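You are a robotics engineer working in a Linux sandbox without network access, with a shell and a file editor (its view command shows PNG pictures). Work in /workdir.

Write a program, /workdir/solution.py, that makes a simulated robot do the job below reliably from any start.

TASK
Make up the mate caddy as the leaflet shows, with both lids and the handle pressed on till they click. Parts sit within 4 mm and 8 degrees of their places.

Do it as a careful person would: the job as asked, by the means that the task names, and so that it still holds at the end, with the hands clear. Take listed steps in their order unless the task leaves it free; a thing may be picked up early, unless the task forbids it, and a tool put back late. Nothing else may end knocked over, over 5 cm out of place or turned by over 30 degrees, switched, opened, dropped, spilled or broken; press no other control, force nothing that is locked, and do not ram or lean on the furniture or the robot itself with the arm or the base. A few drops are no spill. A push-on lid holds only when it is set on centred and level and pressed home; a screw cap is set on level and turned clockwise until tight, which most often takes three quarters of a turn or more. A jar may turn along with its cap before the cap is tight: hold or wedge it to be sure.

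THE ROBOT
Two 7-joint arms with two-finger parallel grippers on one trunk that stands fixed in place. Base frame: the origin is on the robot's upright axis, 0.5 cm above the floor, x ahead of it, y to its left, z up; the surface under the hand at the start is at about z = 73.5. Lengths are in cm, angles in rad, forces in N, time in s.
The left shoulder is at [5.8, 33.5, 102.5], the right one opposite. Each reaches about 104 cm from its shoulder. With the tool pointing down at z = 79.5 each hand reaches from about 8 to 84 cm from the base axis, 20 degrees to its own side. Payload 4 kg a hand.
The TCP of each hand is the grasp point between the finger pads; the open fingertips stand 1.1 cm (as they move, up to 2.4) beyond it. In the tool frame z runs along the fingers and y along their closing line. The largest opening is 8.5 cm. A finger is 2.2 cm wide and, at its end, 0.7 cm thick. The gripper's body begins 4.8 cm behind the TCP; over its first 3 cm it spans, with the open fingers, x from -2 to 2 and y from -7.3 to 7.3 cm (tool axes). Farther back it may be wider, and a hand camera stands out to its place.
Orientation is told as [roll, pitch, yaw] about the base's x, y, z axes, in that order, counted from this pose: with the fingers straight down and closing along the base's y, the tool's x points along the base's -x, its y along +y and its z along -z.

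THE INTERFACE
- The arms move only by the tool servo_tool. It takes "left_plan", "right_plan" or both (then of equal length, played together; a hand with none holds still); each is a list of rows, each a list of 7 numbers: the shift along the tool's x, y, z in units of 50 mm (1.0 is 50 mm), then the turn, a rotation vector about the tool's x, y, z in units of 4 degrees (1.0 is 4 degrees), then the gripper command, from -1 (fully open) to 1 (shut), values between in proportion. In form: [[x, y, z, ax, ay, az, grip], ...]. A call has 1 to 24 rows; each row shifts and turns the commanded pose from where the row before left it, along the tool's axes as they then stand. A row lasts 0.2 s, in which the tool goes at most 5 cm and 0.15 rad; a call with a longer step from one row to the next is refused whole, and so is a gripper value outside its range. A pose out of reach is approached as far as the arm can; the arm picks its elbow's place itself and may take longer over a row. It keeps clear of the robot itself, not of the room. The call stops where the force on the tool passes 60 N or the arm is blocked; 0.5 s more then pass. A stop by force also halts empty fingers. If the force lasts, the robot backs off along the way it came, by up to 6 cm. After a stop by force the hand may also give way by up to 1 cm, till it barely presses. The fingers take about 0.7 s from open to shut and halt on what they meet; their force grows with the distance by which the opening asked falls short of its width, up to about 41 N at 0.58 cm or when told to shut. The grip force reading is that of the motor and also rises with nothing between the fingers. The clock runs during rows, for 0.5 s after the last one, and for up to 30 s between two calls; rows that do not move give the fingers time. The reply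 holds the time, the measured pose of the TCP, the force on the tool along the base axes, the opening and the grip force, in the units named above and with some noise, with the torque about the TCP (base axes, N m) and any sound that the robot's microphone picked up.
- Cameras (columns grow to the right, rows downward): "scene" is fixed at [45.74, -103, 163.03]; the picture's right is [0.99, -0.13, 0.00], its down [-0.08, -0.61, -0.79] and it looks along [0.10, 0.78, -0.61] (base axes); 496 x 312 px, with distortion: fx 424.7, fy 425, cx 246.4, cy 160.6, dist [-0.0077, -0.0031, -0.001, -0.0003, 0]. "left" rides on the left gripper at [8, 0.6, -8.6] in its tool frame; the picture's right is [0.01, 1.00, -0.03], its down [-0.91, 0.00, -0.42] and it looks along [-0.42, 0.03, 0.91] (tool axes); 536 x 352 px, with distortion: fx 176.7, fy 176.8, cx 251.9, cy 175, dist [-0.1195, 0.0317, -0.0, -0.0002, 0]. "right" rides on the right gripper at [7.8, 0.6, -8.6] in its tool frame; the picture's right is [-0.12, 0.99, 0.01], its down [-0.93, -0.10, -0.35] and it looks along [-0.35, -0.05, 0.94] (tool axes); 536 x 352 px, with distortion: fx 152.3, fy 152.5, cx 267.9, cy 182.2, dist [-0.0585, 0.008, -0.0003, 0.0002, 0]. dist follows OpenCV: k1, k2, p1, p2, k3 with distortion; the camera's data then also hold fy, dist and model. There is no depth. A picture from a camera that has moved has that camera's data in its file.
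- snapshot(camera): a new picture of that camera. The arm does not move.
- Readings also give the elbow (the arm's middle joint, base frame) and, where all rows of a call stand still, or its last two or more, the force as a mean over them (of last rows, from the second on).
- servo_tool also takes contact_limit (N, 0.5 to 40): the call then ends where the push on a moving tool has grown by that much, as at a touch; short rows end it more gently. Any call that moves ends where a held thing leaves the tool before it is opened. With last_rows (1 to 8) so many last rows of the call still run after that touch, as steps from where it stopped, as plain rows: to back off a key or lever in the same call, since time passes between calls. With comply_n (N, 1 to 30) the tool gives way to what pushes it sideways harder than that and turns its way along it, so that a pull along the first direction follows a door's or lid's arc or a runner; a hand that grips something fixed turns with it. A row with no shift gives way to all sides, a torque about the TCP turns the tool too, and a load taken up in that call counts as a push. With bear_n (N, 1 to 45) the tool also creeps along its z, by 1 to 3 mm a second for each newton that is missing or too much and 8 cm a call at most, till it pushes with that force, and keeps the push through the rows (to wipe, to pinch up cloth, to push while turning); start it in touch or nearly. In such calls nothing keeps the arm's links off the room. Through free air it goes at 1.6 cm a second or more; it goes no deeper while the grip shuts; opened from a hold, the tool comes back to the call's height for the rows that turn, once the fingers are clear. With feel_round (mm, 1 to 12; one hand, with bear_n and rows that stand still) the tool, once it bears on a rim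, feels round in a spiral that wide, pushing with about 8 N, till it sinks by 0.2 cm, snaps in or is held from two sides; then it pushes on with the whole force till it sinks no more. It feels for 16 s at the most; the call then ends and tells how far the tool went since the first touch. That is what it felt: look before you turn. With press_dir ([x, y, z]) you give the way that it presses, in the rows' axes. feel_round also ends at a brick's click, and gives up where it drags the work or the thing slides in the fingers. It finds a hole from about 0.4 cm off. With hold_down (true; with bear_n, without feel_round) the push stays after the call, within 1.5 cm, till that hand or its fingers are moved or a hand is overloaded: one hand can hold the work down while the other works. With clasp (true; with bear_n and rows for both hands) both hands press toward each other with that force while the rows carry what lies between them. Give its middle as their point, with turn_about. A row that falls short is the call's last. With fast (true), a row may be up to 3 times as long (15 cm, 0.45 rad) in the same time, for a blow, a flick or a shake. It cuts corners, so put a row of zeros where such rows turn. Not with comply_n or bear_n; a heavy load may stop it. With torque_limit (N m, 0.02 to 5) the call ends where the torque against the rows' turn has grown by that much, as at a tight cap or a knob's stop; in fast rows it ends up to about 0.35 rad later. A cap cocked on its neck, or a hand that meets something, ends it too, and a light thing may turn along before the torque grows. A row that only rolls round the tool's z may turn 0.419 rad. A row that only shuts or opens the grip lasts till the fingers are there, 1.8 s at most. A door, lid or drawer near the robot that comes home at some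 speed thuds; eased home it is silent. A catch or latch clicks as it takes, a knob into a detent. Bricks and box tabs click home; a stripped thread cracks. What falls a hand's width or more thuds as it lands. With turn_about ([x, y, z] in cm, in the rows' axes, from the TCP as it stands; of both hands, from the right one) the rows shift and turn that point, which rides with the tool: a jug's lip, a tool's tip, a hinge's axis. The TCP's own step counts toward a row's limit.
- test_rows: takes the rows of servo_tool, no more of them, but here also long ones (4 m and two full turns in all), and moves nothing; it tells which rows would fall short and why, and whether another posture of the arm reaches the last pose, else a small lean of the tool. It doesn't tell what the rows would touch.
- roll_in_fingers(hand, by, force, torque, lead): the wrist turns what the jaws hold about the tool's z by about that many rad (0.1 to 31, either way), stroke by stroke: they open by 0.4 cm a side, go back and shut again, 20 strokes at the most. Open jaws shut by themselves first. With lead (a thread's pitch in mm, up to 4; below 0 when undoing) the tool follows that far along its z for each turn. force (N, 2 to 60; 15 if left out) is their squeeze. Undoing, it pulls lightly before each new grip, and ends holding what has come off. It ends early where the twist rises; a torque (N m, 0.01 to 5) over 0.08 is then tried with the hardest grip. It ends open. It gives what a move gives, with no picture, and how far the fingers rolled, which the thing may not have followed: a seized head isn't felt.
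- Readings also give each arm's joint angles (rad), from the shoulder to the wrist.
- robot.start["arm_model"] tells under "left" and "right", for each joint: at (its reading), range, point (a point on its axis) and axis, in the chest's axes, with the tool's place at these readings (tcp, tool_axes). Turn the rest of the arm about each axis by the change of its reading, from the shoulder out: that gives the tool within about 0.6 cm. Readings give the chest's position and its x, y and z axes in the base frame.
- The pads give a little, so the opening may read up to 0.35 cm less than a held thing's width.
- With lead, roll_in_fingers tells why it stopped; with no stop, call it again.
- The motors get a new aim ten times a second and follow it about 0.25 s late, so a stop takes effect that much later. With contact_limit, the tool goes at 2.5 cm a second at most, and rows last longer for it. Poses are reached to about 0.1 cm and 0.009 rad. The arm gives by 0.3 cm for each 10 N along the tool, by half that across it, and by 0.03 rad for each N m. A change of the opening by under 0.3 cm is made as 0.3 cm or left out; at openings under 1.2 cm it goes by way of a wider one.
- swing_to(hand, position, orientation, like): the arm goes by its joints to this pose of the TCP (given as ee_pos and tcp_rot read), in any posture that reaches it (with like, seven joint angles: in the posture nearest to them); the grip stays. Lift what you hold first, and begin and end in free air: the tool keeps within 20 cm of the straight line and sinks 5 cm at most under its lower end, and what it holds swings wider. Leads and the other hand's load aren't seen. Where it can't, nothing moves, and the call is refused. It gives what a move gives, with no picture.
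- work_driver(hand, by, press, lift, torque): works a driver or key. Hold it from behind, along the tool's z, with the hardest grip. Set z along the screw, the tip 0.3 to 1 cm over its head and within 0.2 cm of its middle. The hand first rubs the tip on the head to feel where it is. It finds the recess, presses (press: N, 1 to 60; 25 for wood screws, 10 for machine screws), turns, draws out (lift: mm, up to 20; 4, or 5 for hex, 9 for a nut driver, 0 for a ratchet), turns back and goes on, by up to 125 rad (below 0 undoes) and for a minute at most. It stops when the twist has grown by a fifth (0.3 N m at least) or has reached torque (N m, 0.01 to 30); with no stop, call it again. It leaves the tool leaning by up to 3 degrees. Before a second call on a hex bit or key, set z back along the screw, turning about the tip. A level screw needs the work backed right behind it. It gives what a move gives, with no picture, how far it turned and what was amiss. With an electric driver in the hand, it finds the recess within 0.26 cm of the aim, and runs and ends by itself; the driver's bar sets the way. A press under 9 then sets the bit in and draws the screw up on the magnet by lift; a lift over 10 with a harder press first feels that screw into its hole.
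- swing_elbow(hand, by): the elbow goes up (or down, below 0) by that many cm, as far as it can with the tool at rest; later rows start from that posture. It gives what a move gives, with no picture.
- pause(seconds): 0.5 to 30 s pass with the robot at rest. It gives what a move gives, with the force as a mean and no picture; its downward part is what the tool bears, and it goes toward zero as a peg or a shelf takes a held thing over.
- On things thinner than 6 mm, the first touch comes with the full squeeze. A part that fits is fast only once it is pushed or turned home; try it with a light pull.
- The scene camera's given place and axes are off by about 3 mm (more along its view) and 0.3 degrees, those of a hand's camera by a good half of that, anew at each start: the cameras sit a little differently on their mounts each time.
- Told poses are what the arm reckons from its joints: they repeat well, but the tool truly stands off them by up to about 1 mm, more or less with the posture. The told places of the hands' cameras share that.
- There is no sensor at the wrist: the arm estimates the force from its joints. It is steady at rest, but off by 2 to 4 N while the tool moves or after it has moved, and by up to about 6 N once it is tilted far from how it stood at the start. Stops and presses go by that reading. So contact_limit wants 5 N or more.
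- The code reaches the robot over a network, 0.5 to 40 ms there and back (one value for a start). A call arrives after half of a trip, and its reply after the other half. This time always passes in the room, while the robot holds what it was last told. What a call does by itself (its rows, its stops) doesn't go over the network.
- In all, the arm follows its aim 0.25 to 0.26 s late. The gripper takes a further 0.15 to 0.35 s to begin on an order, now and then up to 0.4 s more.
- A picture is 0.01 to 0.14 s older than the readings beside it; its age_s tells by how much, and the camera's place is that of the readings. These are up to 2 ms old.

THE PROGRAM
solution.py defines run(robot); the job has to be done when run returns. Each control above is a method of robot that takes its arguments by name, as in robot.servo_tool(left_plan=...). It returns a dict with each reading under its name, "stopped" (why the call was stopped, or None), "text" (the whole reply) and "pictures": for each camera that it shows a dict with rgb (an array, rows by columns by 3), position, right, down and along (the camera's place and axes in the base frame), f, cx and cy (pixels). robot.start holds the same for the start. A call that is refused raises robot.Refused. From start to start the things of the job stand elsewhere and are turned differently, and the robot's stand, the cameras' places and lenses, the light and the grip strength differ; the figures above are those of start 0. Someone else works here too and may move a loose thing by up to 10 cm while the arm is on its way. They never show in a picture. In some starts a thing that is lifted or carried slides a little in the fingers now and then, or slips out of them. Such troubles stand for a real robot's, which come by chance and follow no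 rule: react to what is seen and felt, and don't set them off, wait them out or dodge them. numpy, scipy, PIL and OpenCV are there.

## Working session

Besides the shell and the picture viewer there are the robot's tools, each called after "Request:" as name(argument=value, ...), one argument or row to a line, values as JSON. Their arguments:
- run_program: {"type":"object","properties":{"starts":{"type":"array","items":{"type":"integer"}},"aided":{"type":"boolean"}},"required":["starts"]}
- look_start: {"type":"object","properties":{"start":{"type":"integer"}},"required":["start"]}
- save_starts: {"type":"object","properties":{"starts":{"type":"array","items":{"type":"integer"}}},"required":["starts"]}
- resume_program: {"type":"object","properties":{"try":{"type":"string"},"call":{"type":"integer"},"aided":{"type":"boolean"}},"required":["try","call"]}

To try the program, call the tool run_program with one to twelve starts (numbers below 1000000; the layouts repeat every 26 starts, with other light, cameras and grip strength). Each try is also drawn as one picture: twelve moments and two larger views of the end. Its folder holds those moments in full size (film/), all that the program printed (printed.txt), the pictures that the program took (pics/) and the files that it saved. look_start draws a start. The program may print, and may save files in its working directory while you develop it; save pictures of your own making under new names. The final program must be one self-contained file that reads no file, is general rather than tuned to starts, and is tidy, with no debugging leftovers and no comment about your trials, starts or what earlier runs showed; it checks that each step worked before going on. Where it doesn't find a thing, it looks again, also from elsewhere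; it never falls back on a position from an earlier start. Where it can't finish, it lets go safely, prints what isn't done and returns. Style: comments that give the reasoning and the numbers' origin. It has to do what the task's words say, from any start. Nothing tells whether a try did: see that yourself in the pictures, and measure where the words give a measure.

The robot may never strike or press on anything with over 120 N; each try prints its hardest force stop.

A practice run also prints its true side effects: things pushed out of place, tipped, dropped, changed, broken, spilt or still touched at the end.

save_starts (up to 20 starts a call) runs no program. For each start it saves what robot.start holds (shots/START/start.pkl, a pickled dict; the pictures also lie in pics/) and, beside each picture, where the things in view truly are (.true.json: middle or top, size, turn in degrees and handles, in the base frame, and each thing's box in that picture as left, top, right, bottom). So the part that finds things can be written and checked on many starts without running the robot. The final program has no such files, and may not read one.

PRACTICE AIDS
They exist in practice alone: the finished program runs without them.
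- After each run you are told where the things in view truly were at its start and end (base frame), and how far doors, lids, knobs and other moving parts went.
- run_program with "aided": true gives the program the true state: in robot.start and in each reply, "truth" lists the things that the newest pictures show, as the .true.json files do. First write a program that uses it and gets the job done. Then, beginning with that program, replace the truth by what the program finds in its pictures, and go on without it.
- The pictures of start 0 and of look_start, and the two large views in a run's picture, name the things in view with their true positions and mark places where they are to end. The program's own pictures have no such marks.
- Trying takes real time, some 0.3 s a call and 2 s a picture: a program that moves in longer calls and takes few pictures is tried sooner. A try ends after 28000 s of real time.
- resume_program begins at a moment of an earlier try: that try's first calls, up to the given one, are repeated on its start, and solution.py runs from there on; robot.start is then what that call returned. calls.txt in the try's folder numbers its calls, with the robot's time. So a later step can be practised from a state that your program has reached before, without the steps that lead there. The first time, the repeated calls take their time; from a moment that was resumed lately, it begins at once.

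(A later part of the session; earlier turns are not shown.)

```bash
cd /workdir/dev; cat src/e_plan.py | tail -n +151
```

```text
class Planner:
    def __init__(self, scene, arms):
        self.scene, self.arms = scene, arms

    def clearance(self, tools, balls, skip=(), table=True):
        """For each tool pose, the least gap between its balls and anything."""
        points = apply(tools, balls[:, :3])
        gaps = points[..., 2] - self.scene.table if table else np.full(points.shape[:2], np.inf)
        for thing in self.scene.known():
            if thing not in skip:
                gaps = np.minimum(gaps, thing.distance(points, 8.0))
        return (gaps - balls[:, 3]).min(1)

    def gap_to_arm(self, arm, tools, other):
        """The least gap between an arm in these poses and the other as it stands."""
        wrists, elbows = backed(tools, arm.hand)[:, :3, 3], arm.posture(tools)[1]
        links = np.vstack([np.linspace(a, b, 6).reshape(-1, 3) for a, b in ((wrists, elbows), (elbows, arm.shoulder))])
        balls = self.moving_balls(arm)
        tree = cKDTree(other.balls()[:, :3])
        return min((tree.query(apply(tools, balls[:, :3]))[0] - balls[:, 3]).min(),
                   tree.query(links)[0].min() - 5.8) - 5.8

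    @staticmethod
    def moving_balls(arm):
        balls = hand_balls(arm.opening)
        if arm.load:
            skin = arm.load.skin(arm.hold)
            balls = np.vstack([balls, np.c_[skin, np.full(len(skin), 0.1)]])
        return balls

    def place(self, part):
        """Where the leaflet wants it."""
        return self.scene.box.pose @ pose(STEPS[part.name].seat * part.scale)

    def seat(self, part):
        """Where it will go in: the part that takes it has some play of its own."""
        step, place = STEPS[part.name], self.place(part)
        if not step.guide:
            return place
        mouth = apply(self.scene.things[step.guide].pose, (step.seat - STEPS[step.guide].seat) * part.scale)
        return shifted(place, (mouth - place[:3, 3]) * (1, 1, 0))

    def free_spots(self, part, attitude, count):
        """Poses in which it could be put down, well clear of the rest and near
        the middle of what the hands reach: that many for each of its turns."""
        spots = np.mgrid[36:76:3.0, -42:43:3.0, 0:1].reshape(3, -1).T
        chosen = []
        for yaw in range(0, 1 if part.round and attitude[2, 2] > 0.9 else 360, 45):
            at = part.placed(turn(UP * yaw * DEG) @ attitude, self.scene.table * UP)
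            points = part.skin(at) + spots[:, None]
            gaps = np.min([thing.distance(points, 8.0) for thing in self.scene.known(part)]
                          + [self.scene.inside_edge(points) - 3], (0, 2))
            costs = np.where(gaps > 2.5, 0.1 * length(spots - (50, 0, 0)) - np.minimum(gaps, 9), np.inf)
            for _ in range(count):
                if np.isfinite(costs.min()):
                    chosen.append(shifted(at, spots[costs.argmin()]))
                    costs[length(spots - spots[costs.argmin()]) < 10] = np.inf
        return chosen

    def lift(self, arm):
        """How far the load has to go straight up to come free."""
        rises = np.arange(LIFT, 9, 0.5)
        points = apply(arm.load.pose, arm.load.shape.points * arm.load.scale) + rises[:, None, None] * UP
        gaps = np.min([thing.distance(points) for thing in self.scene.known(arm.load)], (0, 2))
        return rises[np.minimum(gaps, 1.0).argmax()]

    def grasp_costs(self, arm, part, grasps, at, rise, spare):
        """The cost of each grasp on the part in pose `at`: infinite unless the
        hand can get there, back away and raise the part."""
        step = STEPS[part.name]
        tools = at @ np.array([g.tool for g in grasps])
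        stations = [tools, backed(tools, step.stand_off / 2), backed(tools, step.stand_off)]
        costs = np.max([arm.strain(t) for t in (*stations, shifted(tools, rise * UP))], 0)
        costs += 0.3 * pitch_cost(np.pi - lean(tools))
        widths = np.array([g.width for g in grasps])
        for width in np.unique(widths[np.isfinite(costs)]):
            rows = (widths == width) & np.isfinite(costs)
            balls = hand_balls(min(width + spare, FULL_OPENING))
            gap = np.min([self.clearance(t[rows], balls, [part, self.scene.rest], False) for t in stations], 0)
            shut = hand_balls(width)
            heights = apply(tools[rows], shut[:, :3])[..., 2] - shut[:, 3] - self.scene.table
            low = (heights < np.where(shut[:, 3] > 0.5, 0.5, -0.05)).any(1)  # only the tips may graze the table
            costs[rows] += np.where(low | (gap < 0.05), np.inf, 2.5 * np.maximum(1.2 - gap, 0) ** 2)
            if part.shape is PLATE and length((at - self.scene.rest.pose)[:2, 3]) < 6:
                costs[rows] += 4 * (heights.min(1) < SPINE_HEIGHT)
        return costs

    def transfer(self, grasps, at, takes, stage):
        """The best plan from pose `at` to a stage, given each arm's costs of taking
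        the part. It may be put down in any pose that its symmetry makes the same.
        Where it is only put on the table, an awkward grasp matters less."""
        tools = np.array([g.tool for g in grasps])
        kinds = {}
        for k, grasp in enumerate(grasps):
            kinds.setdefault(grasp.kind, []).append(k)
        kinds = np.array(list(kinds.values()))
        first, second = kinds[:, :, None], kinds[:, None, :]
        before, after = (np.array([arm.posture(m @ tools)[0][:, 6] for arm in self.arms]) for m in (at, stage.pose))
        costs = ((takes + [g.cost for g in grasps])[:, first] + stage.costs[:, second]
                 + 0.15 * np.abs(before[:, first] - after[:, second]))
        side, kind, i, j = np.unravel_index(costs.argmin(), costs.shape)
        final = stage.onward == 0
        return Plan(self.arms[side], grasps[kinds[kind, i]],
                    stage.pose @ tools[kinds[kind, j]] @ inverse(tools[kinds[kind, i]]),
                    costs.min() * (1 if final else 0.5) + stage.onward, final)

    def plan(self, part, failed=()):
        """The next move that gets a part to its seat. Where no one grasp serves
        well at both ends, it is first stood on a free patch of table; a toppled
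        part may even have to be laid down another way round before that."""
        step, toppled = STEPS[part.name], lean(part.pose) > 1 and part.shape in TOPPLED
        if toppled and part.round:  # count its turn about its axis from where it touches the table
            axis = part.pose[:3, 2]
            level = unit(np.cross(UP, axis))
            part.pose = pose(part.pose[:3, 3], np.c_[np.cross(level, axis), level, axis])
        grasps = step.grasps(part.scale, toppled)

        def costs(at, rise=LIFT, spare=step.spare):
            return np.array([self.grasp_costs(arm, part, grasps, at, rise, spare) for arm in self.arms])

        def cheapest(at, takes, stages):
            plans = [self.transfer(grasps, at, takes, stage) for stage in stages]
            return min(plans, key=lambda plan: plan.cost)

        takes = costs(part.pose)
        for tried in failed:
            takes[self.arms.index(tried.arm)] += [1.5 * (g.kind == tried.grasp.kind) for g in grasps]
        seat = self.seat(part)
        puts = np.where([g.firm for g in grasps], costs(seat, step.entry * part.scale + HOVER, 1.0), np.inf)
        stages = [Stage(seat, puts, 0.0)]
        detour = {BOMBILLA: 30.0, HANDLE: 9.0}.get(part.shape, 3.0)  # these two topple easily
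        for attitude, count in [(np.eye(3), 6 if part.round else 3)] + [(TOPPLED.get(part.shape), 2)] * int(toppled):
            if cheapest(part.pose, takes, stages).cost < 1.7 * detour:
                break
            spots = [(spot, costs(spot)) for spot in self.free_spots(part, attitude, count)]
            stages += [Stage(spot, there, cheapest(spot, there, stages).cost + detour) for spot, there in spots]
            detour = 3.0
        best = cheapest(part.pose, takes, stages)
        if np.isinf(best.cost):
            raise Setback("no hand can get at it")
        return best

    def can_put(self, arm, tool):
        """Whether the hand itself has room and reach in that pose."""
        return (self.clearance(tool[None], hand_balls(arm.opening), [arm.load, self.scene.rest])[0] > -0.25
                and length((arm.drawn_in(tool) - tool)[:3, 3]) < 0.5)

    def refuge(self, arm):
        """A free spot at which the hand could put down what it holds, as it holds it."""
        part = arm.load
        attitude = TOPPLED.get(part.shape) if part.shape is BOMBILLA or lean(part.pose) > 1 else None
        spots = self.free_spots(part, np.eye(3) if attitude is None else attitude, 3)
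        spins = range(0, 360, 30 if part.round else 180)
        grasps = [Grasp(pose(axes=turn(UP * spin * DEG)) @ inverse(arm.hold), arm.opening, 0, ()) for spin in spins]
        options = [(cost, spot @ grasp.tool @ arm.hold) for spot in spots
                   for grasp, cost in zip(grasps, self.grasp_costs(arm, part, grasps, spot, LIFT, 1.0))]
        cost, spot = min(options, key=lambda option: option[0], default=(np.inf, None))
        return spot if np.isfinite(cost) else None

    def sweep(self, arm, start, end, bow):
        """Poses from start to end on a level way, bowed sideways by `bow` cm,
        turning the way round that the last joint allows."""
        def headed(m):
            tilt = tilting(-UP, m[:3, 2])
            x = tilt.T @ m[:3, 0]
            return np.arctan2(x[1], x[0]), turn_vector(tilt)

        (yaw_a, tilt_a), (yaw_b, tilt_b) = headed(start), headed(end)
        qa, qb = arm.posture(start)[0], arm.posture(end)[0]
        by_joints = -arm.mirror * (qb[6] - qa[6] + qb[0] - qa[0] + 0.5 * (qb[4] - qa[4]))
        spin = by_joints + (yaw_b - yaw_a - by_joints + np.pi) % (2 * np.pi) - np.pi
        rest = turn_vector(turn(-UP * spin) @ end[:3, :3] @ start[:3, :3].T)
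        chord = (end - start)[:3, 3] * (1, 1, 0)
        aside = np.cross(UP, unit(chord + 1e-6 * EY))
        n = int(max(2, (length(chord) + 2 * abs(bow)) / 2.5, (abs(spin) + length(rest)) / 0.12)) + 1
        poses = []
        for u in np.linspace(0, 1, n + 1):
            if arm.load:  # the load stays upright
                axes = turn(UP * spin * u) @ turn(rest * u) @ start[:3, :3]
            else:
                axes = turn(tilt_a + (tilt_b - tilt_a) * u) @ turn(UP * spin * u) @ turn(-tilt_a) @ start[:3, :3]
            poses.append(pose(start[:3, 3] + chord * u + aside * bow * np.sin(np.pi * u), axes))
        return np.array(poses)

    def way(self, arm, end, bow):
        """The cheapest heights along one sweep: a shortest path through a grid
        of stations by heights. A load is carried low, so that it can't fall
        far; an empty hand travels above everything."""
        start = arm.aim
        sweep = self.sweep(arm, start, end, bow)
        low, high = sorted([start[2, 3], end[2, 3]])
        heights = np.r_[np.linspace(low, high, int((high - low) / 2) + 2),
                        np.arange(high + 2, max(self.scene.table + 42, high + 3), 2.0)]
        grid = np.repeat(sweep[:, None], len(heights), 1)
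        grid[..., 2, 3] = heights
        grid = arm.drawn_in(grid).reshape(-1, 4, 4)
        index = np.arange(len(grid)).reshape(len(sweep), -1)
        first = index[0, np.abs(heights - start[2, 3]).argmin()]
        last = index[-1, np.abs(heights - end[2, 3]).argmin()]
        balls = self.moving_balls(arm)
        gap = self.clearance(grid, balls, [arm.load], False)
        above = (apply(grid, balls[:, :3])[..., 2] - balls[:, 3]).min(1) - self.scene.table
        gap = np.minimum(gap, above + 1.5)
        costs = 1 + np.minimum(arm.strain(grid), 300) + 3 * np.maximum(3 - gap, 0) ** 2
        costs[index[1:]] += BLOCKED * (gap[index[1:]] < 0.5)  # straight up is always a way out
        costs += 0.3 * np.maximum(above, 0) if arm.load else 0.1 * np.maximum(20 - above, 0)
        costs[[first, last]] = 1
        pairs = [(index[:, :-1], index[:, 1:]), (index[:, 1:], index[:, :-1]), (index[:-1], index[1:]),
                 (index[:-1, :-1], index[1:, 1:]), (index[:-1, 1:], index[1:, :-1])]
        a, b = (np.concatenate([pair[k].ravel() for pair in pairs]) for k in (0, 1))
        weights = costs[b] * (1 + 0.1 * length(grid[a, :3, 3] - grid[b, :3, 3]))
        total, before = dijkstra(csr_matrix((weights, (a, b)), (len(grid),) * 2), indices=first,
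                                 return_predecessors=True)
        nodes = [last]
        while before[nodes[-1]] != first:
            nodes.append(before[nodes[-1]])
        return total[last], [*grid[nodes[:0:-1]], end]

    def route(self, arm, end):
        bows = (0, 9, -9, 18, -18) if arm.load else (0,)
        cost, nodes = min((self.way(arm, end, bow) for bow in bows), key=lambda w: w[0])
        if cost > BLOCKED:
            cost, nodes = min((self.way(arm, end, bow) for bow in (13, -13, 27, -27)), key=lambda w: w[0])
        if cost > BLOCKED:
            raise Setback("there is no clear way")
        return [p for a, b in zip([arm.aim] + nodes, nodes) for p in line(a, b, 4.8, 0.145)]

    def viewpoint(self, arm, target, distance, taken, other):
        """An easy pose from which the hand's camera has a clear view of a point,
        from another side than the views taken. With `other`, that arm stays
        where it is."""
        tilts = [np.zeros(3)] + [t for angle in (14, 28, 42, 56) for t in circle(angle * DEG, 18 * DEG)[0]]
        axes = (turn(tilts)[:, None] @ np.array([tool_axes(k * 30 * DEG) for k in range(12)])).reshape(-1, 3, 3)
        tools = np.tile(np.eye(4), (len(axes), 1, 1))
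        tools[:, :3, :3], tools[:, :3, 3] = axes, target - axes @ (CAMERA_AT + distance * GAZE)
        costs = arm.strain(tools) + 0.15 * pitch_cost(np.pi - lean(tools))
        costs += 0.05 * np.abs(arm.posture(tools)[0][:, 6] - arm.posture(arm.aim)[0][6])
        for view in taken:
            angle = np.arccos(np.clip(axes @ GAZE @ unit(target - view.eye), -1, 1))
            costs += 4 * np.maximum(1 - angle / (40 * DEG), 0)
            costs += 0.6 * np.maximum(axes[:, :, 1] @ view.pose[:3, 0], 0) ** 2
        balls = hand_balls(FULL_OPENING)
        rows = np.argsort(costs)[:min(300, np.isfinite(costs).sum())]
        sight = np.c_[CAMERA_AT + np.linspace(3, distance - 5, 12)[:, None] * GAZE, np.zeros(12)]
        costs[rows] += 3 * (self.clearance(tools[rows], sight) < 0.8)
        if other:
            body = other.balls()
            gaps = length(apply(tools[rows], sight[:, :3])[:, :, None] - body[:, :3]) - body[:, 3]
            costs[rows] += 5 * (gaps.min((1, 2)) < 0.5)
        for tool in tools[rows[np.argsort(costs[rows])]]:
            if self.clearance(tool[None], balls)[0] > 3.5 and not (other and self.gap_to_arm(arm, tool[None], other) < 2):
                return tool
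        raise Setback("there is no place to look from")
```

```bash
cd /workdir/dev; cat src/c_then_scene.py
```

```text
# ----------------------------------------------------------------------------
# What is where
# ----------------------------------------------------------------------------

def things_of_the_job():
    """The plainest come first: what is found can't be taken for something else."""
    knob = Patch(WOOD, rod(0.8, 1.2, 2.8))
    return [Thing("yerba tin", TIN, Patch(GREEN, rod(2.6, 0, TIN_HEIGHT))),
            Thing("mate caddy box", BOX, Patch(DARK, BOX.solids[0]), Patch(DARK, rod(1.05, 0, 6, pose(TUBE)))),
            Thing("mate gourd", GOURD, Patch(DARK, rod(2.6, 0.5, 6.4))),
            Thing("parts board", BOARD, Patch(PALE, BOARD.solids[0])),
            Thing("leaflet", LEAFLET, Patch(WHITE, LEAFLET.solids[0]),  # and its last two pictures
                  Patch(DARK, Block((-3, 3), (0, 0.3), (1.2, 4.2), SHEET)),
                  Patch(PALE, Block((8.5, 18), (0, 0.3), (2.2, 6), SHEET))),
            Thing("well plate", PLATE, Patch(PALE, PLATE.solids[0])),
            Thing("sugar tin", TIN, Patch(WHITE, rod(2.6, TIN_HEIGHT - 0.5, TIN_HEIGHT + 0.1)),  # its mouth;
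                  Patch(WHITE, rod(2.6, 0, TIN_HEIGHT))),  # its wall often takes on the table's colour
            Thing("yerba tin lid", LID, Patch(GREEN, rod(2.7, PLUG, 1.1)), knob),
            Thing("sugar tin lid", LID, Patch(WHITE, rod(2.7, PLUG, 1.1)), knob),
            Thing("caddy handle", HANDLE, Patch(WOOD, HANDLE.solids[2]),
                  *(Patch(ODD, leg) for leg in HANDLE.solids[:2])),
            Thing("bombilla", BOMBILLA, Patch(AMBER, rod(0.62, 9.5, 12)), Patch(ODD, rod(0.4, 0, 15.5)))]


class Census:
    """For a grid of points over the table, in what share of the pictures each
    is seen with each tint. Only where a thing really is do the pictures agree."""

    PITCH = 0.5

    def __init__(self, scene, views, known, middle=(72, -8), radius=76):
        self.table, self.levels = scene.table, {}
        self.views = [(view, view.tints.copy()) for view in views]
        ticks = np.arange(-radius, radius, self.PITCH)
        self.grid = np.stack(np.meshgrid(ticks[np.abs(ticks) < 52] + middle[0], ticks + middle[1], 0, indexing="ij"),
                             -1)[:, :, 0]
        self.off_table = scene.inside_edge(self.grid) < -2
        for (view, tints), thing in itertools.product(self.views, known):
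            for patch in thing.patches:  # these tints are accounted for
                px, seen = view.project(apply(thing.pose, patch.skin * thing.scale))
                if seen.any():
                    cv2.fillConvexPoly(tints[patch.tint], cv2.convexHull(np.rint(px[seen]).astype(np.int32)), 0)

    def level(self, k):
        if k not in self.levels:
            total, count = np.zeros((TABLE + 1, *self.grid.shape[:2]), np.float32), np.float32(0.7)
            points = self.grid + (self.table + k * self.PITCH) * UP
            for view, tints in self.views:
                px, seen = view.project(points)
                u, v = np.rint(px[seen]).astype(int).T
                total[:, seen] += tints[:, v, u]
                count = count + seen
            self.levels[k] = total / count
        return self.levels[k]

    def table_edges(self):
        """The table's outline, as the lines that bound it."""
        plain = cv2.morphologyEx((self.level(0)[TABLE] > 0.5).astype(np.uint8), cv2.MORPH_OPEN, np.ones((7, 7)))
        _, labels, stats, _ = cv2.connectedComponentsWithStats(plain)
        return ConvexHull(self.grid[labels == 1 + stats[1:, cv2.CC_STAT_AREA].argmax(), :2]).equations

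    def propose(self, thing, stances, count, possible=lambda thing, at: True):
        """The likeliest poses, a few at each of several places, with their scores:
        the tint within each patch less that beside it. All but the first patch
        may be hidden. A stance is an attitude and a height above the table."""
        rim = int((length(thing.shape.high - thing.shape.middle) * thing.scale + 2) / self.PITCH)
        nx, ny = self.grid.shape[:2]

        @cache
        def layer(k, tint, solid):
            return np.pad(np.where(self.off_table & solid, -1, self.level(k)[tint]), rim, "edge")

        def mean(points, tint, solid):
            cells = np.rint(points / self.PITCH).astype(int) + (rim, rim, 0)
            return sum(layer(k, tint, solid)[i:i + nx, j:j + ny] for i, j, k in cells.tolist()) / len(cells)

        peaks = []
        for axes, height in stances:
            at = thing.placed(axes, height * UP)
            score = 1
            for patch in thing.patches:
                beside = patch.air[np.abs(patch.outward @ axes[2]) < 0.5]
                contrast = mean(apply(at, patch.solid * thing.scale), patch.tint, True) - mean(
                    apply(at, beside * thing.scale), patch.tint, False)
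                score = score * np.maximum(contrast, 0.01 if patch is thing.patches[0] else 0.06)
            score = score ** (1 / len(thing.patches))
            for _ in range(max(2, count // 8, count // len(stances))):
                i, j = np.unravel_index(score.argmax(), score.shape)
                peaks.append((float(score[i, j]), shifted(at, self.grid[i, j] + self.table * UP)))
                score[max(i - 4, 0):i + 5, max(j - 4, 0):j + 5] = 0
        chosen = []
        for score, at in sorted(peaks, key=lambda peak: -peak[0]):
            if len(chosen) == count or score < max(0.03, 0.3 * chosen[0][0] if chosen else 0):
                break
            near = [other for _, other in chosen if length(apply(at - other, thing.patches[0].solid.mean(0))) < 4]
            if len(near) < 6 and all(thing.apart(at, other) > 0.7 + 0.04 * rim for other in near) and possible(thing, at):
                chosen.append((score, at))
        return chosen


START_HEIGHTS = {PLATE: (0.5, 1.5), HANDLE: (BOARD_HEIGHT,), BOMBILLA: (BOARD_HEIGHT,)}
LEVEL = 1e-4  # rad; the doubt about the tilt of what stands flat
SEEN = 0.1  # a true pose has a support of 0.15 to 0.6, a chance one seldom this much
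FOUND = 0.15  # what a pose needs that wasn't expected,
PLAIN = 0.25  # and if it was only seen in passing
SURE = 0.37  # more than a pose gets that fits only in part


class Scene:
    def __init__(self, link, arms):
        self.link, self.arms = link, arms
        # The task gives 3 mm and 0.3 degrees for the scene camera, a good half for the others.
        self.cameras = {"scene": Camera(0.4, 0.006), "left": Camera(0.17, 0.003), "right": Camera(0.17, 0.003)}
        self.things = {thing.name: thing for thing in things_of_the_job()}
        self.box, self.plate, self.leaflet = (self.things[name] for name in ("mate caddy box", "well plate", "leaflet"))
        self.rest = Thing("ribbed rest", Shape([rod(11, 0, 1.9)], spacing=3))  # lies somewhere under the plate
        self.holders = []
        self.table = 73.8  # a first guess, good to about 1 cm
        self.edges = np.zeros((1, 3))

    def known(self, *but):
        things = (*self.things.values(), self.rest, *self.holders)
        return [thing for thing in things if thing.pose is not None and thing not in but]

    def missing(self):
        return [thing for thing in self.things.values() if thing.pose is None]

    def inside_edge(self, points):
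        """How far points lie within the table's outline."""
        return -(points[..., :2] @ self.edges[:, :2].T + self.edges[:, 2]).max(-1)

    def picture(self, camera):
        picture = self.link.robot.snapshot(camera=camera)["pictures"][camera]
        return View(self.cameras[camera], picture, np.vstack([arm.balls() for arm in self.arms]), self.table)

    def cargo(self, thing):
        return [other for other in self.known() if other.seated and thing is self.box]

    def others(self, thing, at):
        """The other things as they would stand with this one in that pose."""
        others = []
        for other in self.known(thing, self.rest):
            others.append(copy.copy(other))
            if other in self.cargo(thing):
                others[-1].pose = at @ inverse(thing.pose) @ other.pose
        return others

    def fit(self, thing, views, belief, slack=0.3, restarts=0):
        blockers = [thing, *self.others(thing, belief.pose)]
        return max(fit(thing, views, belief, start, slack, blockers) for start in [None, *belief.draws(restarts)])

    def sight(self, thing, views, *how):
        """A fit that counts only as far as the thing's tints are there too, since
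        wood grain and shadows offer many edges. The leaflet offers all the tints
        as well, so against it they prove nothing."""
        seen = self.fit(thing, views, *how)
        blockers = self.others(thing, seen.pose)
        backdrop = [other for other in blockers if other.shape is LEAFLET]
        for patch in thing.patches:
            points, tints = apply(seen.pose, patch.solid * seen.scale), []
            for view in views:
                tint = sample(view.tints[patch.tint], view.project(points)[0][None])[0]
                tints.extend((tint * view.sees(3 * points - 2 * view.eye, backdrop))[view.sees(points, blockers)])
            tints = np.sort(tints)[len(tints) // 2:]  # from some sides the thing hides the patch itself
            if len(tints) > 2:
                seen.support *= ramp(tints.sum() / (len(tints) + 2), 0.03, 0.35)
            elif patch is thing.patches[0]:
                return Sighting(0.0, seen.pose, seen.scale, 0)
        return seen

    def lettering(self, tin, at, views):
        """How much the colour comes and goes along the upper part of a tin's wall,
        less that in the lower part. The name is printed near the mouth."""
        outward, band = circle(1, 0.15)[0][:, None, None], np.arange(4.9, 7, 0.25)
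        points = apply(at[None], (2.6 * outward + np.array([band, TIN_HEIGHT - band])[..., None] * UP) * tin.scale)
        total = 0.0
        for view in views:
            facing = (unit(view.eye - points) * (outward @ at[:3, :3].T)).sum(-1) > 0.4
            shown = (view.sees(points, self.others(tin, at)) & facing).all((1, 2))
            colours = np.log(sample(view.rgb, view.project(points)[0].reshape(1, -1, 2)) + 30).reshape(points.shape)
            ripple = length(np.diff(colours, axis=2)).sum(2) - length(colours[:, :, -1] - colours[:, :, 0])
            total += ripple[shown].sum(0) @ (1, -1)
        return total

    def overlaps(self, thing, at):
        """Whether it would be where something else is, or under the leaflet. On the flat things it may lie."""
        points, above = apply(at, thing.shape.points * thing.scale), thing.middle(at) + np.arange(30)[:, None] * UP
        return any(np.mean(other.distance(points) < (0.1 if other.shape in TOPPLED else -0.25)) > 0.3
                   or (other is self.leaflet and other.distance(above).min() < 1)
                   for other in self.known(thing, self.rest, *self.cargo(thing)))

    def could_rest(self, thing, at):
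        """Whether it could stay in that pose: squarely on the table, leaning on
        something, or on top of something other than the steep leaflet."""
        low = thing.bottom(at) < self.table + 0.5
        if low and min(abs(lean(at) - a) for a in (0, np.pi, lean(TOPPLED.get(thing.shape, np.eye(3))))) < 0.15:
            return not self.overlaps(thing, at)
        gaps = [other.distance(thing.skin(at)).min() for other in self.known(thing) if low or other.shape is not LEAFLET]
        return min(gaps) < 0.8 and not self.overlaps(thing, at)

    def choose(self, thing, views, proposals, belief):
        """The best of the proposed poses, by tints and edges together."""
        slack = 1.5 if thing.shape is LEAFLET else 0.7
        found = [(score, self.sight(thing, views, belief(at), slack)) for score, at in proposals]
        found = [(score * seen.support, seen) for score, seen in found if not self.overlaps(thing, seen.pose)]
        if not found:
            return Sighting(0.0, thing.pose, thing.scale, 0)
        best = max(found)[1]
        return best.or_better(self.sight(thing, views, belief(best.pose), slack / 2, 4))

    def take_stock(self, views, least):
        """Find what isn't known yet, with at least that support. It all stands
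        upright: the plate on its rest, the handle and the bombilla on the board,
        the leaflet facing the robot. The first thing found tells the table's
        height and the set's scale."""
        if not self.known():
            self.edges = Census(self, views, []).table_edges()
        board = self.things["parts board"]
        for thing in self.missing():
            first = not self.known()
            yaws = [0] if thing.round else range(-130, -50, 4) if thing.shape is LEAFLET else range(0, 360, 4)
            heights = (-1, 0, 1) if first else START_HEIGHTS.get(thing.shape, (0,))
            stances = [(turn(UP * yaw * DEG), height) for yaw in yaws for height in heights]
            if first or thing.shape is LEAFLET:
                belief = partial(Belief, shift=(0.6, 0.6, 0.6 if first else 0.15), angle=(LEVEL, LEVEL, 0.05), scale=0.05)
            elif thing is self.plate:  # it may have slid off one rib
                belief = partial(Belief, shift=0.6, angle=0.06)
            else:
                belief = partial(self.resting, doubt=0.6)
            proposals = Census(self, views, self.known()).propose(thing, stances, 16)
            if thing.shape in HOLDERS and board.pose is not None:
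                proposals += Census(self, views, self.known(), board.middle(), 9).propose(thing, stances, 8)
            seen = self.choose(thing, views, proposals, belief)
            if seen.support > least:
                thing.pose, thing.scale = seen.pose, seen.scale
                if len(self.known()) <= 3:
                    self.calibrate(views)
                if thing is self.plate:
                    self.rest.pose = pose((*thing.pose[:2, 3], self.table))
                if thing.shape in HOLDERS:
                    self.holders.append(Thing("holder", HOLDERS[thing.shape]))
                    self.holders[-1].pose, self.holders[-1].scale = thing.pose, thing.scale

    def calibrate(self, views):
        """Gauge the cameras by the things whose edges are sharp and well known."""
        things = [thing for thing in self.known() if thing.shape in (BOX, PLATE, TIN, LID, GOURD, HANDLE)]
        if things:
            take_aim(things, next(view for view in views if view.camera is self.cameras["scene"]))
            calibrate(things, views)
            self.table = (self.box if self.box in things else things[0]).pose[2, 3]
            for thing in self.things.values():
                if thing.shape is not LEAFLET:
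                    thing.scale = things[0].scale
            for thing in self.known(self.rest, *self.holders, *things):
                thing.pose = self.fit(thing, views, self.resting(thing.pose)).pose

    def check_ends(self, thing, views):
        """The box and the plate look much the same either way round: compare both ways."""
        thing.pose = max(self.fit(thing, views, self.resting(at)) for at in either_way(thing.pose)).pose

    def resting(self, at, doubt=0.3):
        """The belief about a thing at rest: what stands level stays so, and most
        likely on the table or the board."""
        tilt = LEVEL if lean(at) < 0.002 else 0.015
        for floor in (self.table, self.table + BOARD_HEIGHT * self.box.scale):
            if tilt == LEVEL and abs(at[2, 3] - floor) < 0.3:
                return Belief(shifted(at, (floor - at[2, 3]) * UP), (doubt, doubt, 0.04), (tilt, tilt, doubt / 10))
        return Belief(at, (doubt, doubt, doubt / 3), (tilt, tilt, doubt / 10))

    def move(self, thing, to):
        for other in self.cargo(thing):
            other.pose = to @ inverse(thing.pose) @ other.pose
        thing.pose = to

    def seek(self, thing, views, spot, radius, stances, belief, count=5):
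        """The best sighting within that radius of a spot. Each group of stances has
        its own proposals, since tints hardly tell one attitude from another. What has
        been put into the box hides much of it, but shows where it is."""
        census = Census(self, views, self.known(thing, *self.cargo(thing)), spot, radius)
        proposals = [p for group in stances(thing) for p in census.propose(thing, group, count, self.could_rest)]
        proposals += [(score, at @ inverse(lead.pose) @ thing.pose) for lead in self.cargo(thing)[:2]
                      for score, at in census.propose(lead, self.pushed(lead)[0], 5)]
        return self.choose(thing, views, proposals, belief)

    def pushed(self, thing):
        """The one group of stances that it may have after a push."""
        heights = {round(thing.bottom(thing.pose) - self.table, 1)}
        if min(heights) > 0.5 and thing.shape not in HOLDERS:  # it may have left what it stood on
            heights.add(0.0)
        yaws = [0] if thing.round and lean(thing.pose) < 0.3 else sorted(range(-25, 26, 5), key=abs)
        return [[(turn(UP * yaw * DEG) @ thing.pose[:3, :3], height) for yaw in yaws for height in heights]]

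    @staticmethod
    def fallen(thing):
        """The groups of stances that it may have after a fall: for each tilt, with
        its lowest point on the table, or on the board, the box or the tins."""
        groups = []
        for axes in TUMBLES[thing.shape]:
            pace = 360 if thing.round and abs(axes[2, 2]) > 0.99 else 20 if thing.shape in (TIN, GOURD, LID) else 6
            groups += [[(turn(UP * yaw * DEG) @ axes, height) for yaw in range(0, 360, pace) for height in heights]
                       for heights in ([0], [BOARD_HEIGHT, 2.8, LEDGE + 0.9, FLOOR + TIN_HEIGHT - 0.3])]
        return groups

    def track(self, thing, views, closely=True):
        """Keep up with a thing that someone may have pushed. False if it should
        show but doesn't. Most things still fit in part after a small push, so a
        close watch always looks for a better fit round about. The thin bombilla
        doesn't, and its steel is faint, so it gets the benefit of the doubt."""
        seen = self.sight(thing, views, self.resting(thing.pose))
        if thing.shape is BOMBILLA:
            unmoved = self.fit(thing, views, self.resting(thing.pose, 0.03), 0.1)
            unmoved.support += SEEN / 3
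            seen = unmoved.or_better(seen)
        shows = seen.count > 60
        if (closely and thing.shape is not BOMBILLA) or (shows and seen.support < SEEN):
            rival = self.seek(thing, views, thing.middle(), 14, self.pushed, partial(self.resting, doubt=0.6))
            if rival.beats(seen) and rival.support > (FOUND if closely else PLAIN):
                seen = rival
        if seen.support > SEEN and (closely or thing.apart(seen.pose, thing.pose) > 2):
            self.move(thing, seen.pose)
        return seen.support > SEEN or not shows

    def review(self, views, focus):
        """Track the one thing closely, and see that the others still stand where they did."""
        for thing in self.known(focus, self.rest, self.leaflet, *(arm.load for arm in self.arms)):
            if thing.patches and not thing.seated:
                self.track(thing, views, False)
        return self.track(focus, views)

    def recover(self, thing, views, spot, radius):
        """Find a thing that may have fallen. Whether it was seen."""
        stances, belief = self.fallen, partial(Belief, shift=0.6, angle=0.12)
        if thing is self.box:
            stances, belief = self.pushed, partial(self.resting, doubt=0.6)
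        fresh = [view.less(self.known(thing, self.rest, *self.cargo(thing))) for view in views]
        seen = self.sight(thing, fresh, self.resting(thing.pose))
        seen = seen.or_better(self.sight(thing, fresh, belief(thing.pose), 0.5, 6))
        for reach in (10, radius):  # most likely it lies close by
            seen = seen.or_better(self.seek(thing, fresh, spot, reach, stances, belief, 9))
            if seen.support > SURE:
                break
        if thing.shape is TIN and self.lettering(thing, seen.pose, views) < -1:
            seen.pose = seen.pose @ pose(TIN_HEIGHT * thing.scale * UP, turn(EX * np.pi))
        if seen.support > FOUND:
            self.move(thing, seen.pose)
            if thing is self.plate:
                self.check_ends(thing, views)
        return seen.support > FOUND

    def inspect(self, part, views):
        """Refit a part that sits in the box; only the bombilla is free to lean
        there. Whether it was seen."""
        middle, tilt = pose(part.middle()), 0.03 if part.shape is BOMBILLA else 0.002
        upright = middle @ pose(axes=tilting(part.pose[:3, 2], UP)) @ inverse(middle) @ part.pose
        seen = self.fit(part, views, Belief(upright, (0.2, 0.2, 0.05), (tilt, tilt, 0.01), middle), 0.15)
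        seen = seen.or_better(self.fit(part, views, Belief(part.pose, 0.3, 0.03, middle), 0.3, 6))
        if seen.support > SEEN:
            part.pose = seen.pose
        return seen.support > SEEN

    def inspect_load(self, arm, views):
        """See how the part sits in the fingers: as it did, or has it slid? Along
        the closing line it can't. Whether it was seen."""
        part, pinch_point = arm.load, arm.tool @ pose(1.2 * UP)
        seen = self.fit(part, views, Belief(part.pose, (0.15, 0.06, 0.12), 0.02, pinch_point), 0.15)
        slid = self.fit(part, views, Belief(part.pose, (0.8, 0.08, 0.8), (0.05, 0.1, 0.05), pinch_point), 0.5, 12)
        seen = seen.or_better(slid)
        if seen.support > SEEN:
            part.pose, arm.hold = seen.pose, inverse(arm.tool) @ seen.pose
        return seen.support > SEEN

    def clings(self, part, arm, views):
        """Whether a part that was let go has come along on a finger."""
        left, carried = (self.fit(part, views, Belief(at, 0.5, 0.05), 0.5, 4) for at in (part.pose, arm.tool @ arm.hold))
        return carried.beats(left) and carried.support > FOUND
```

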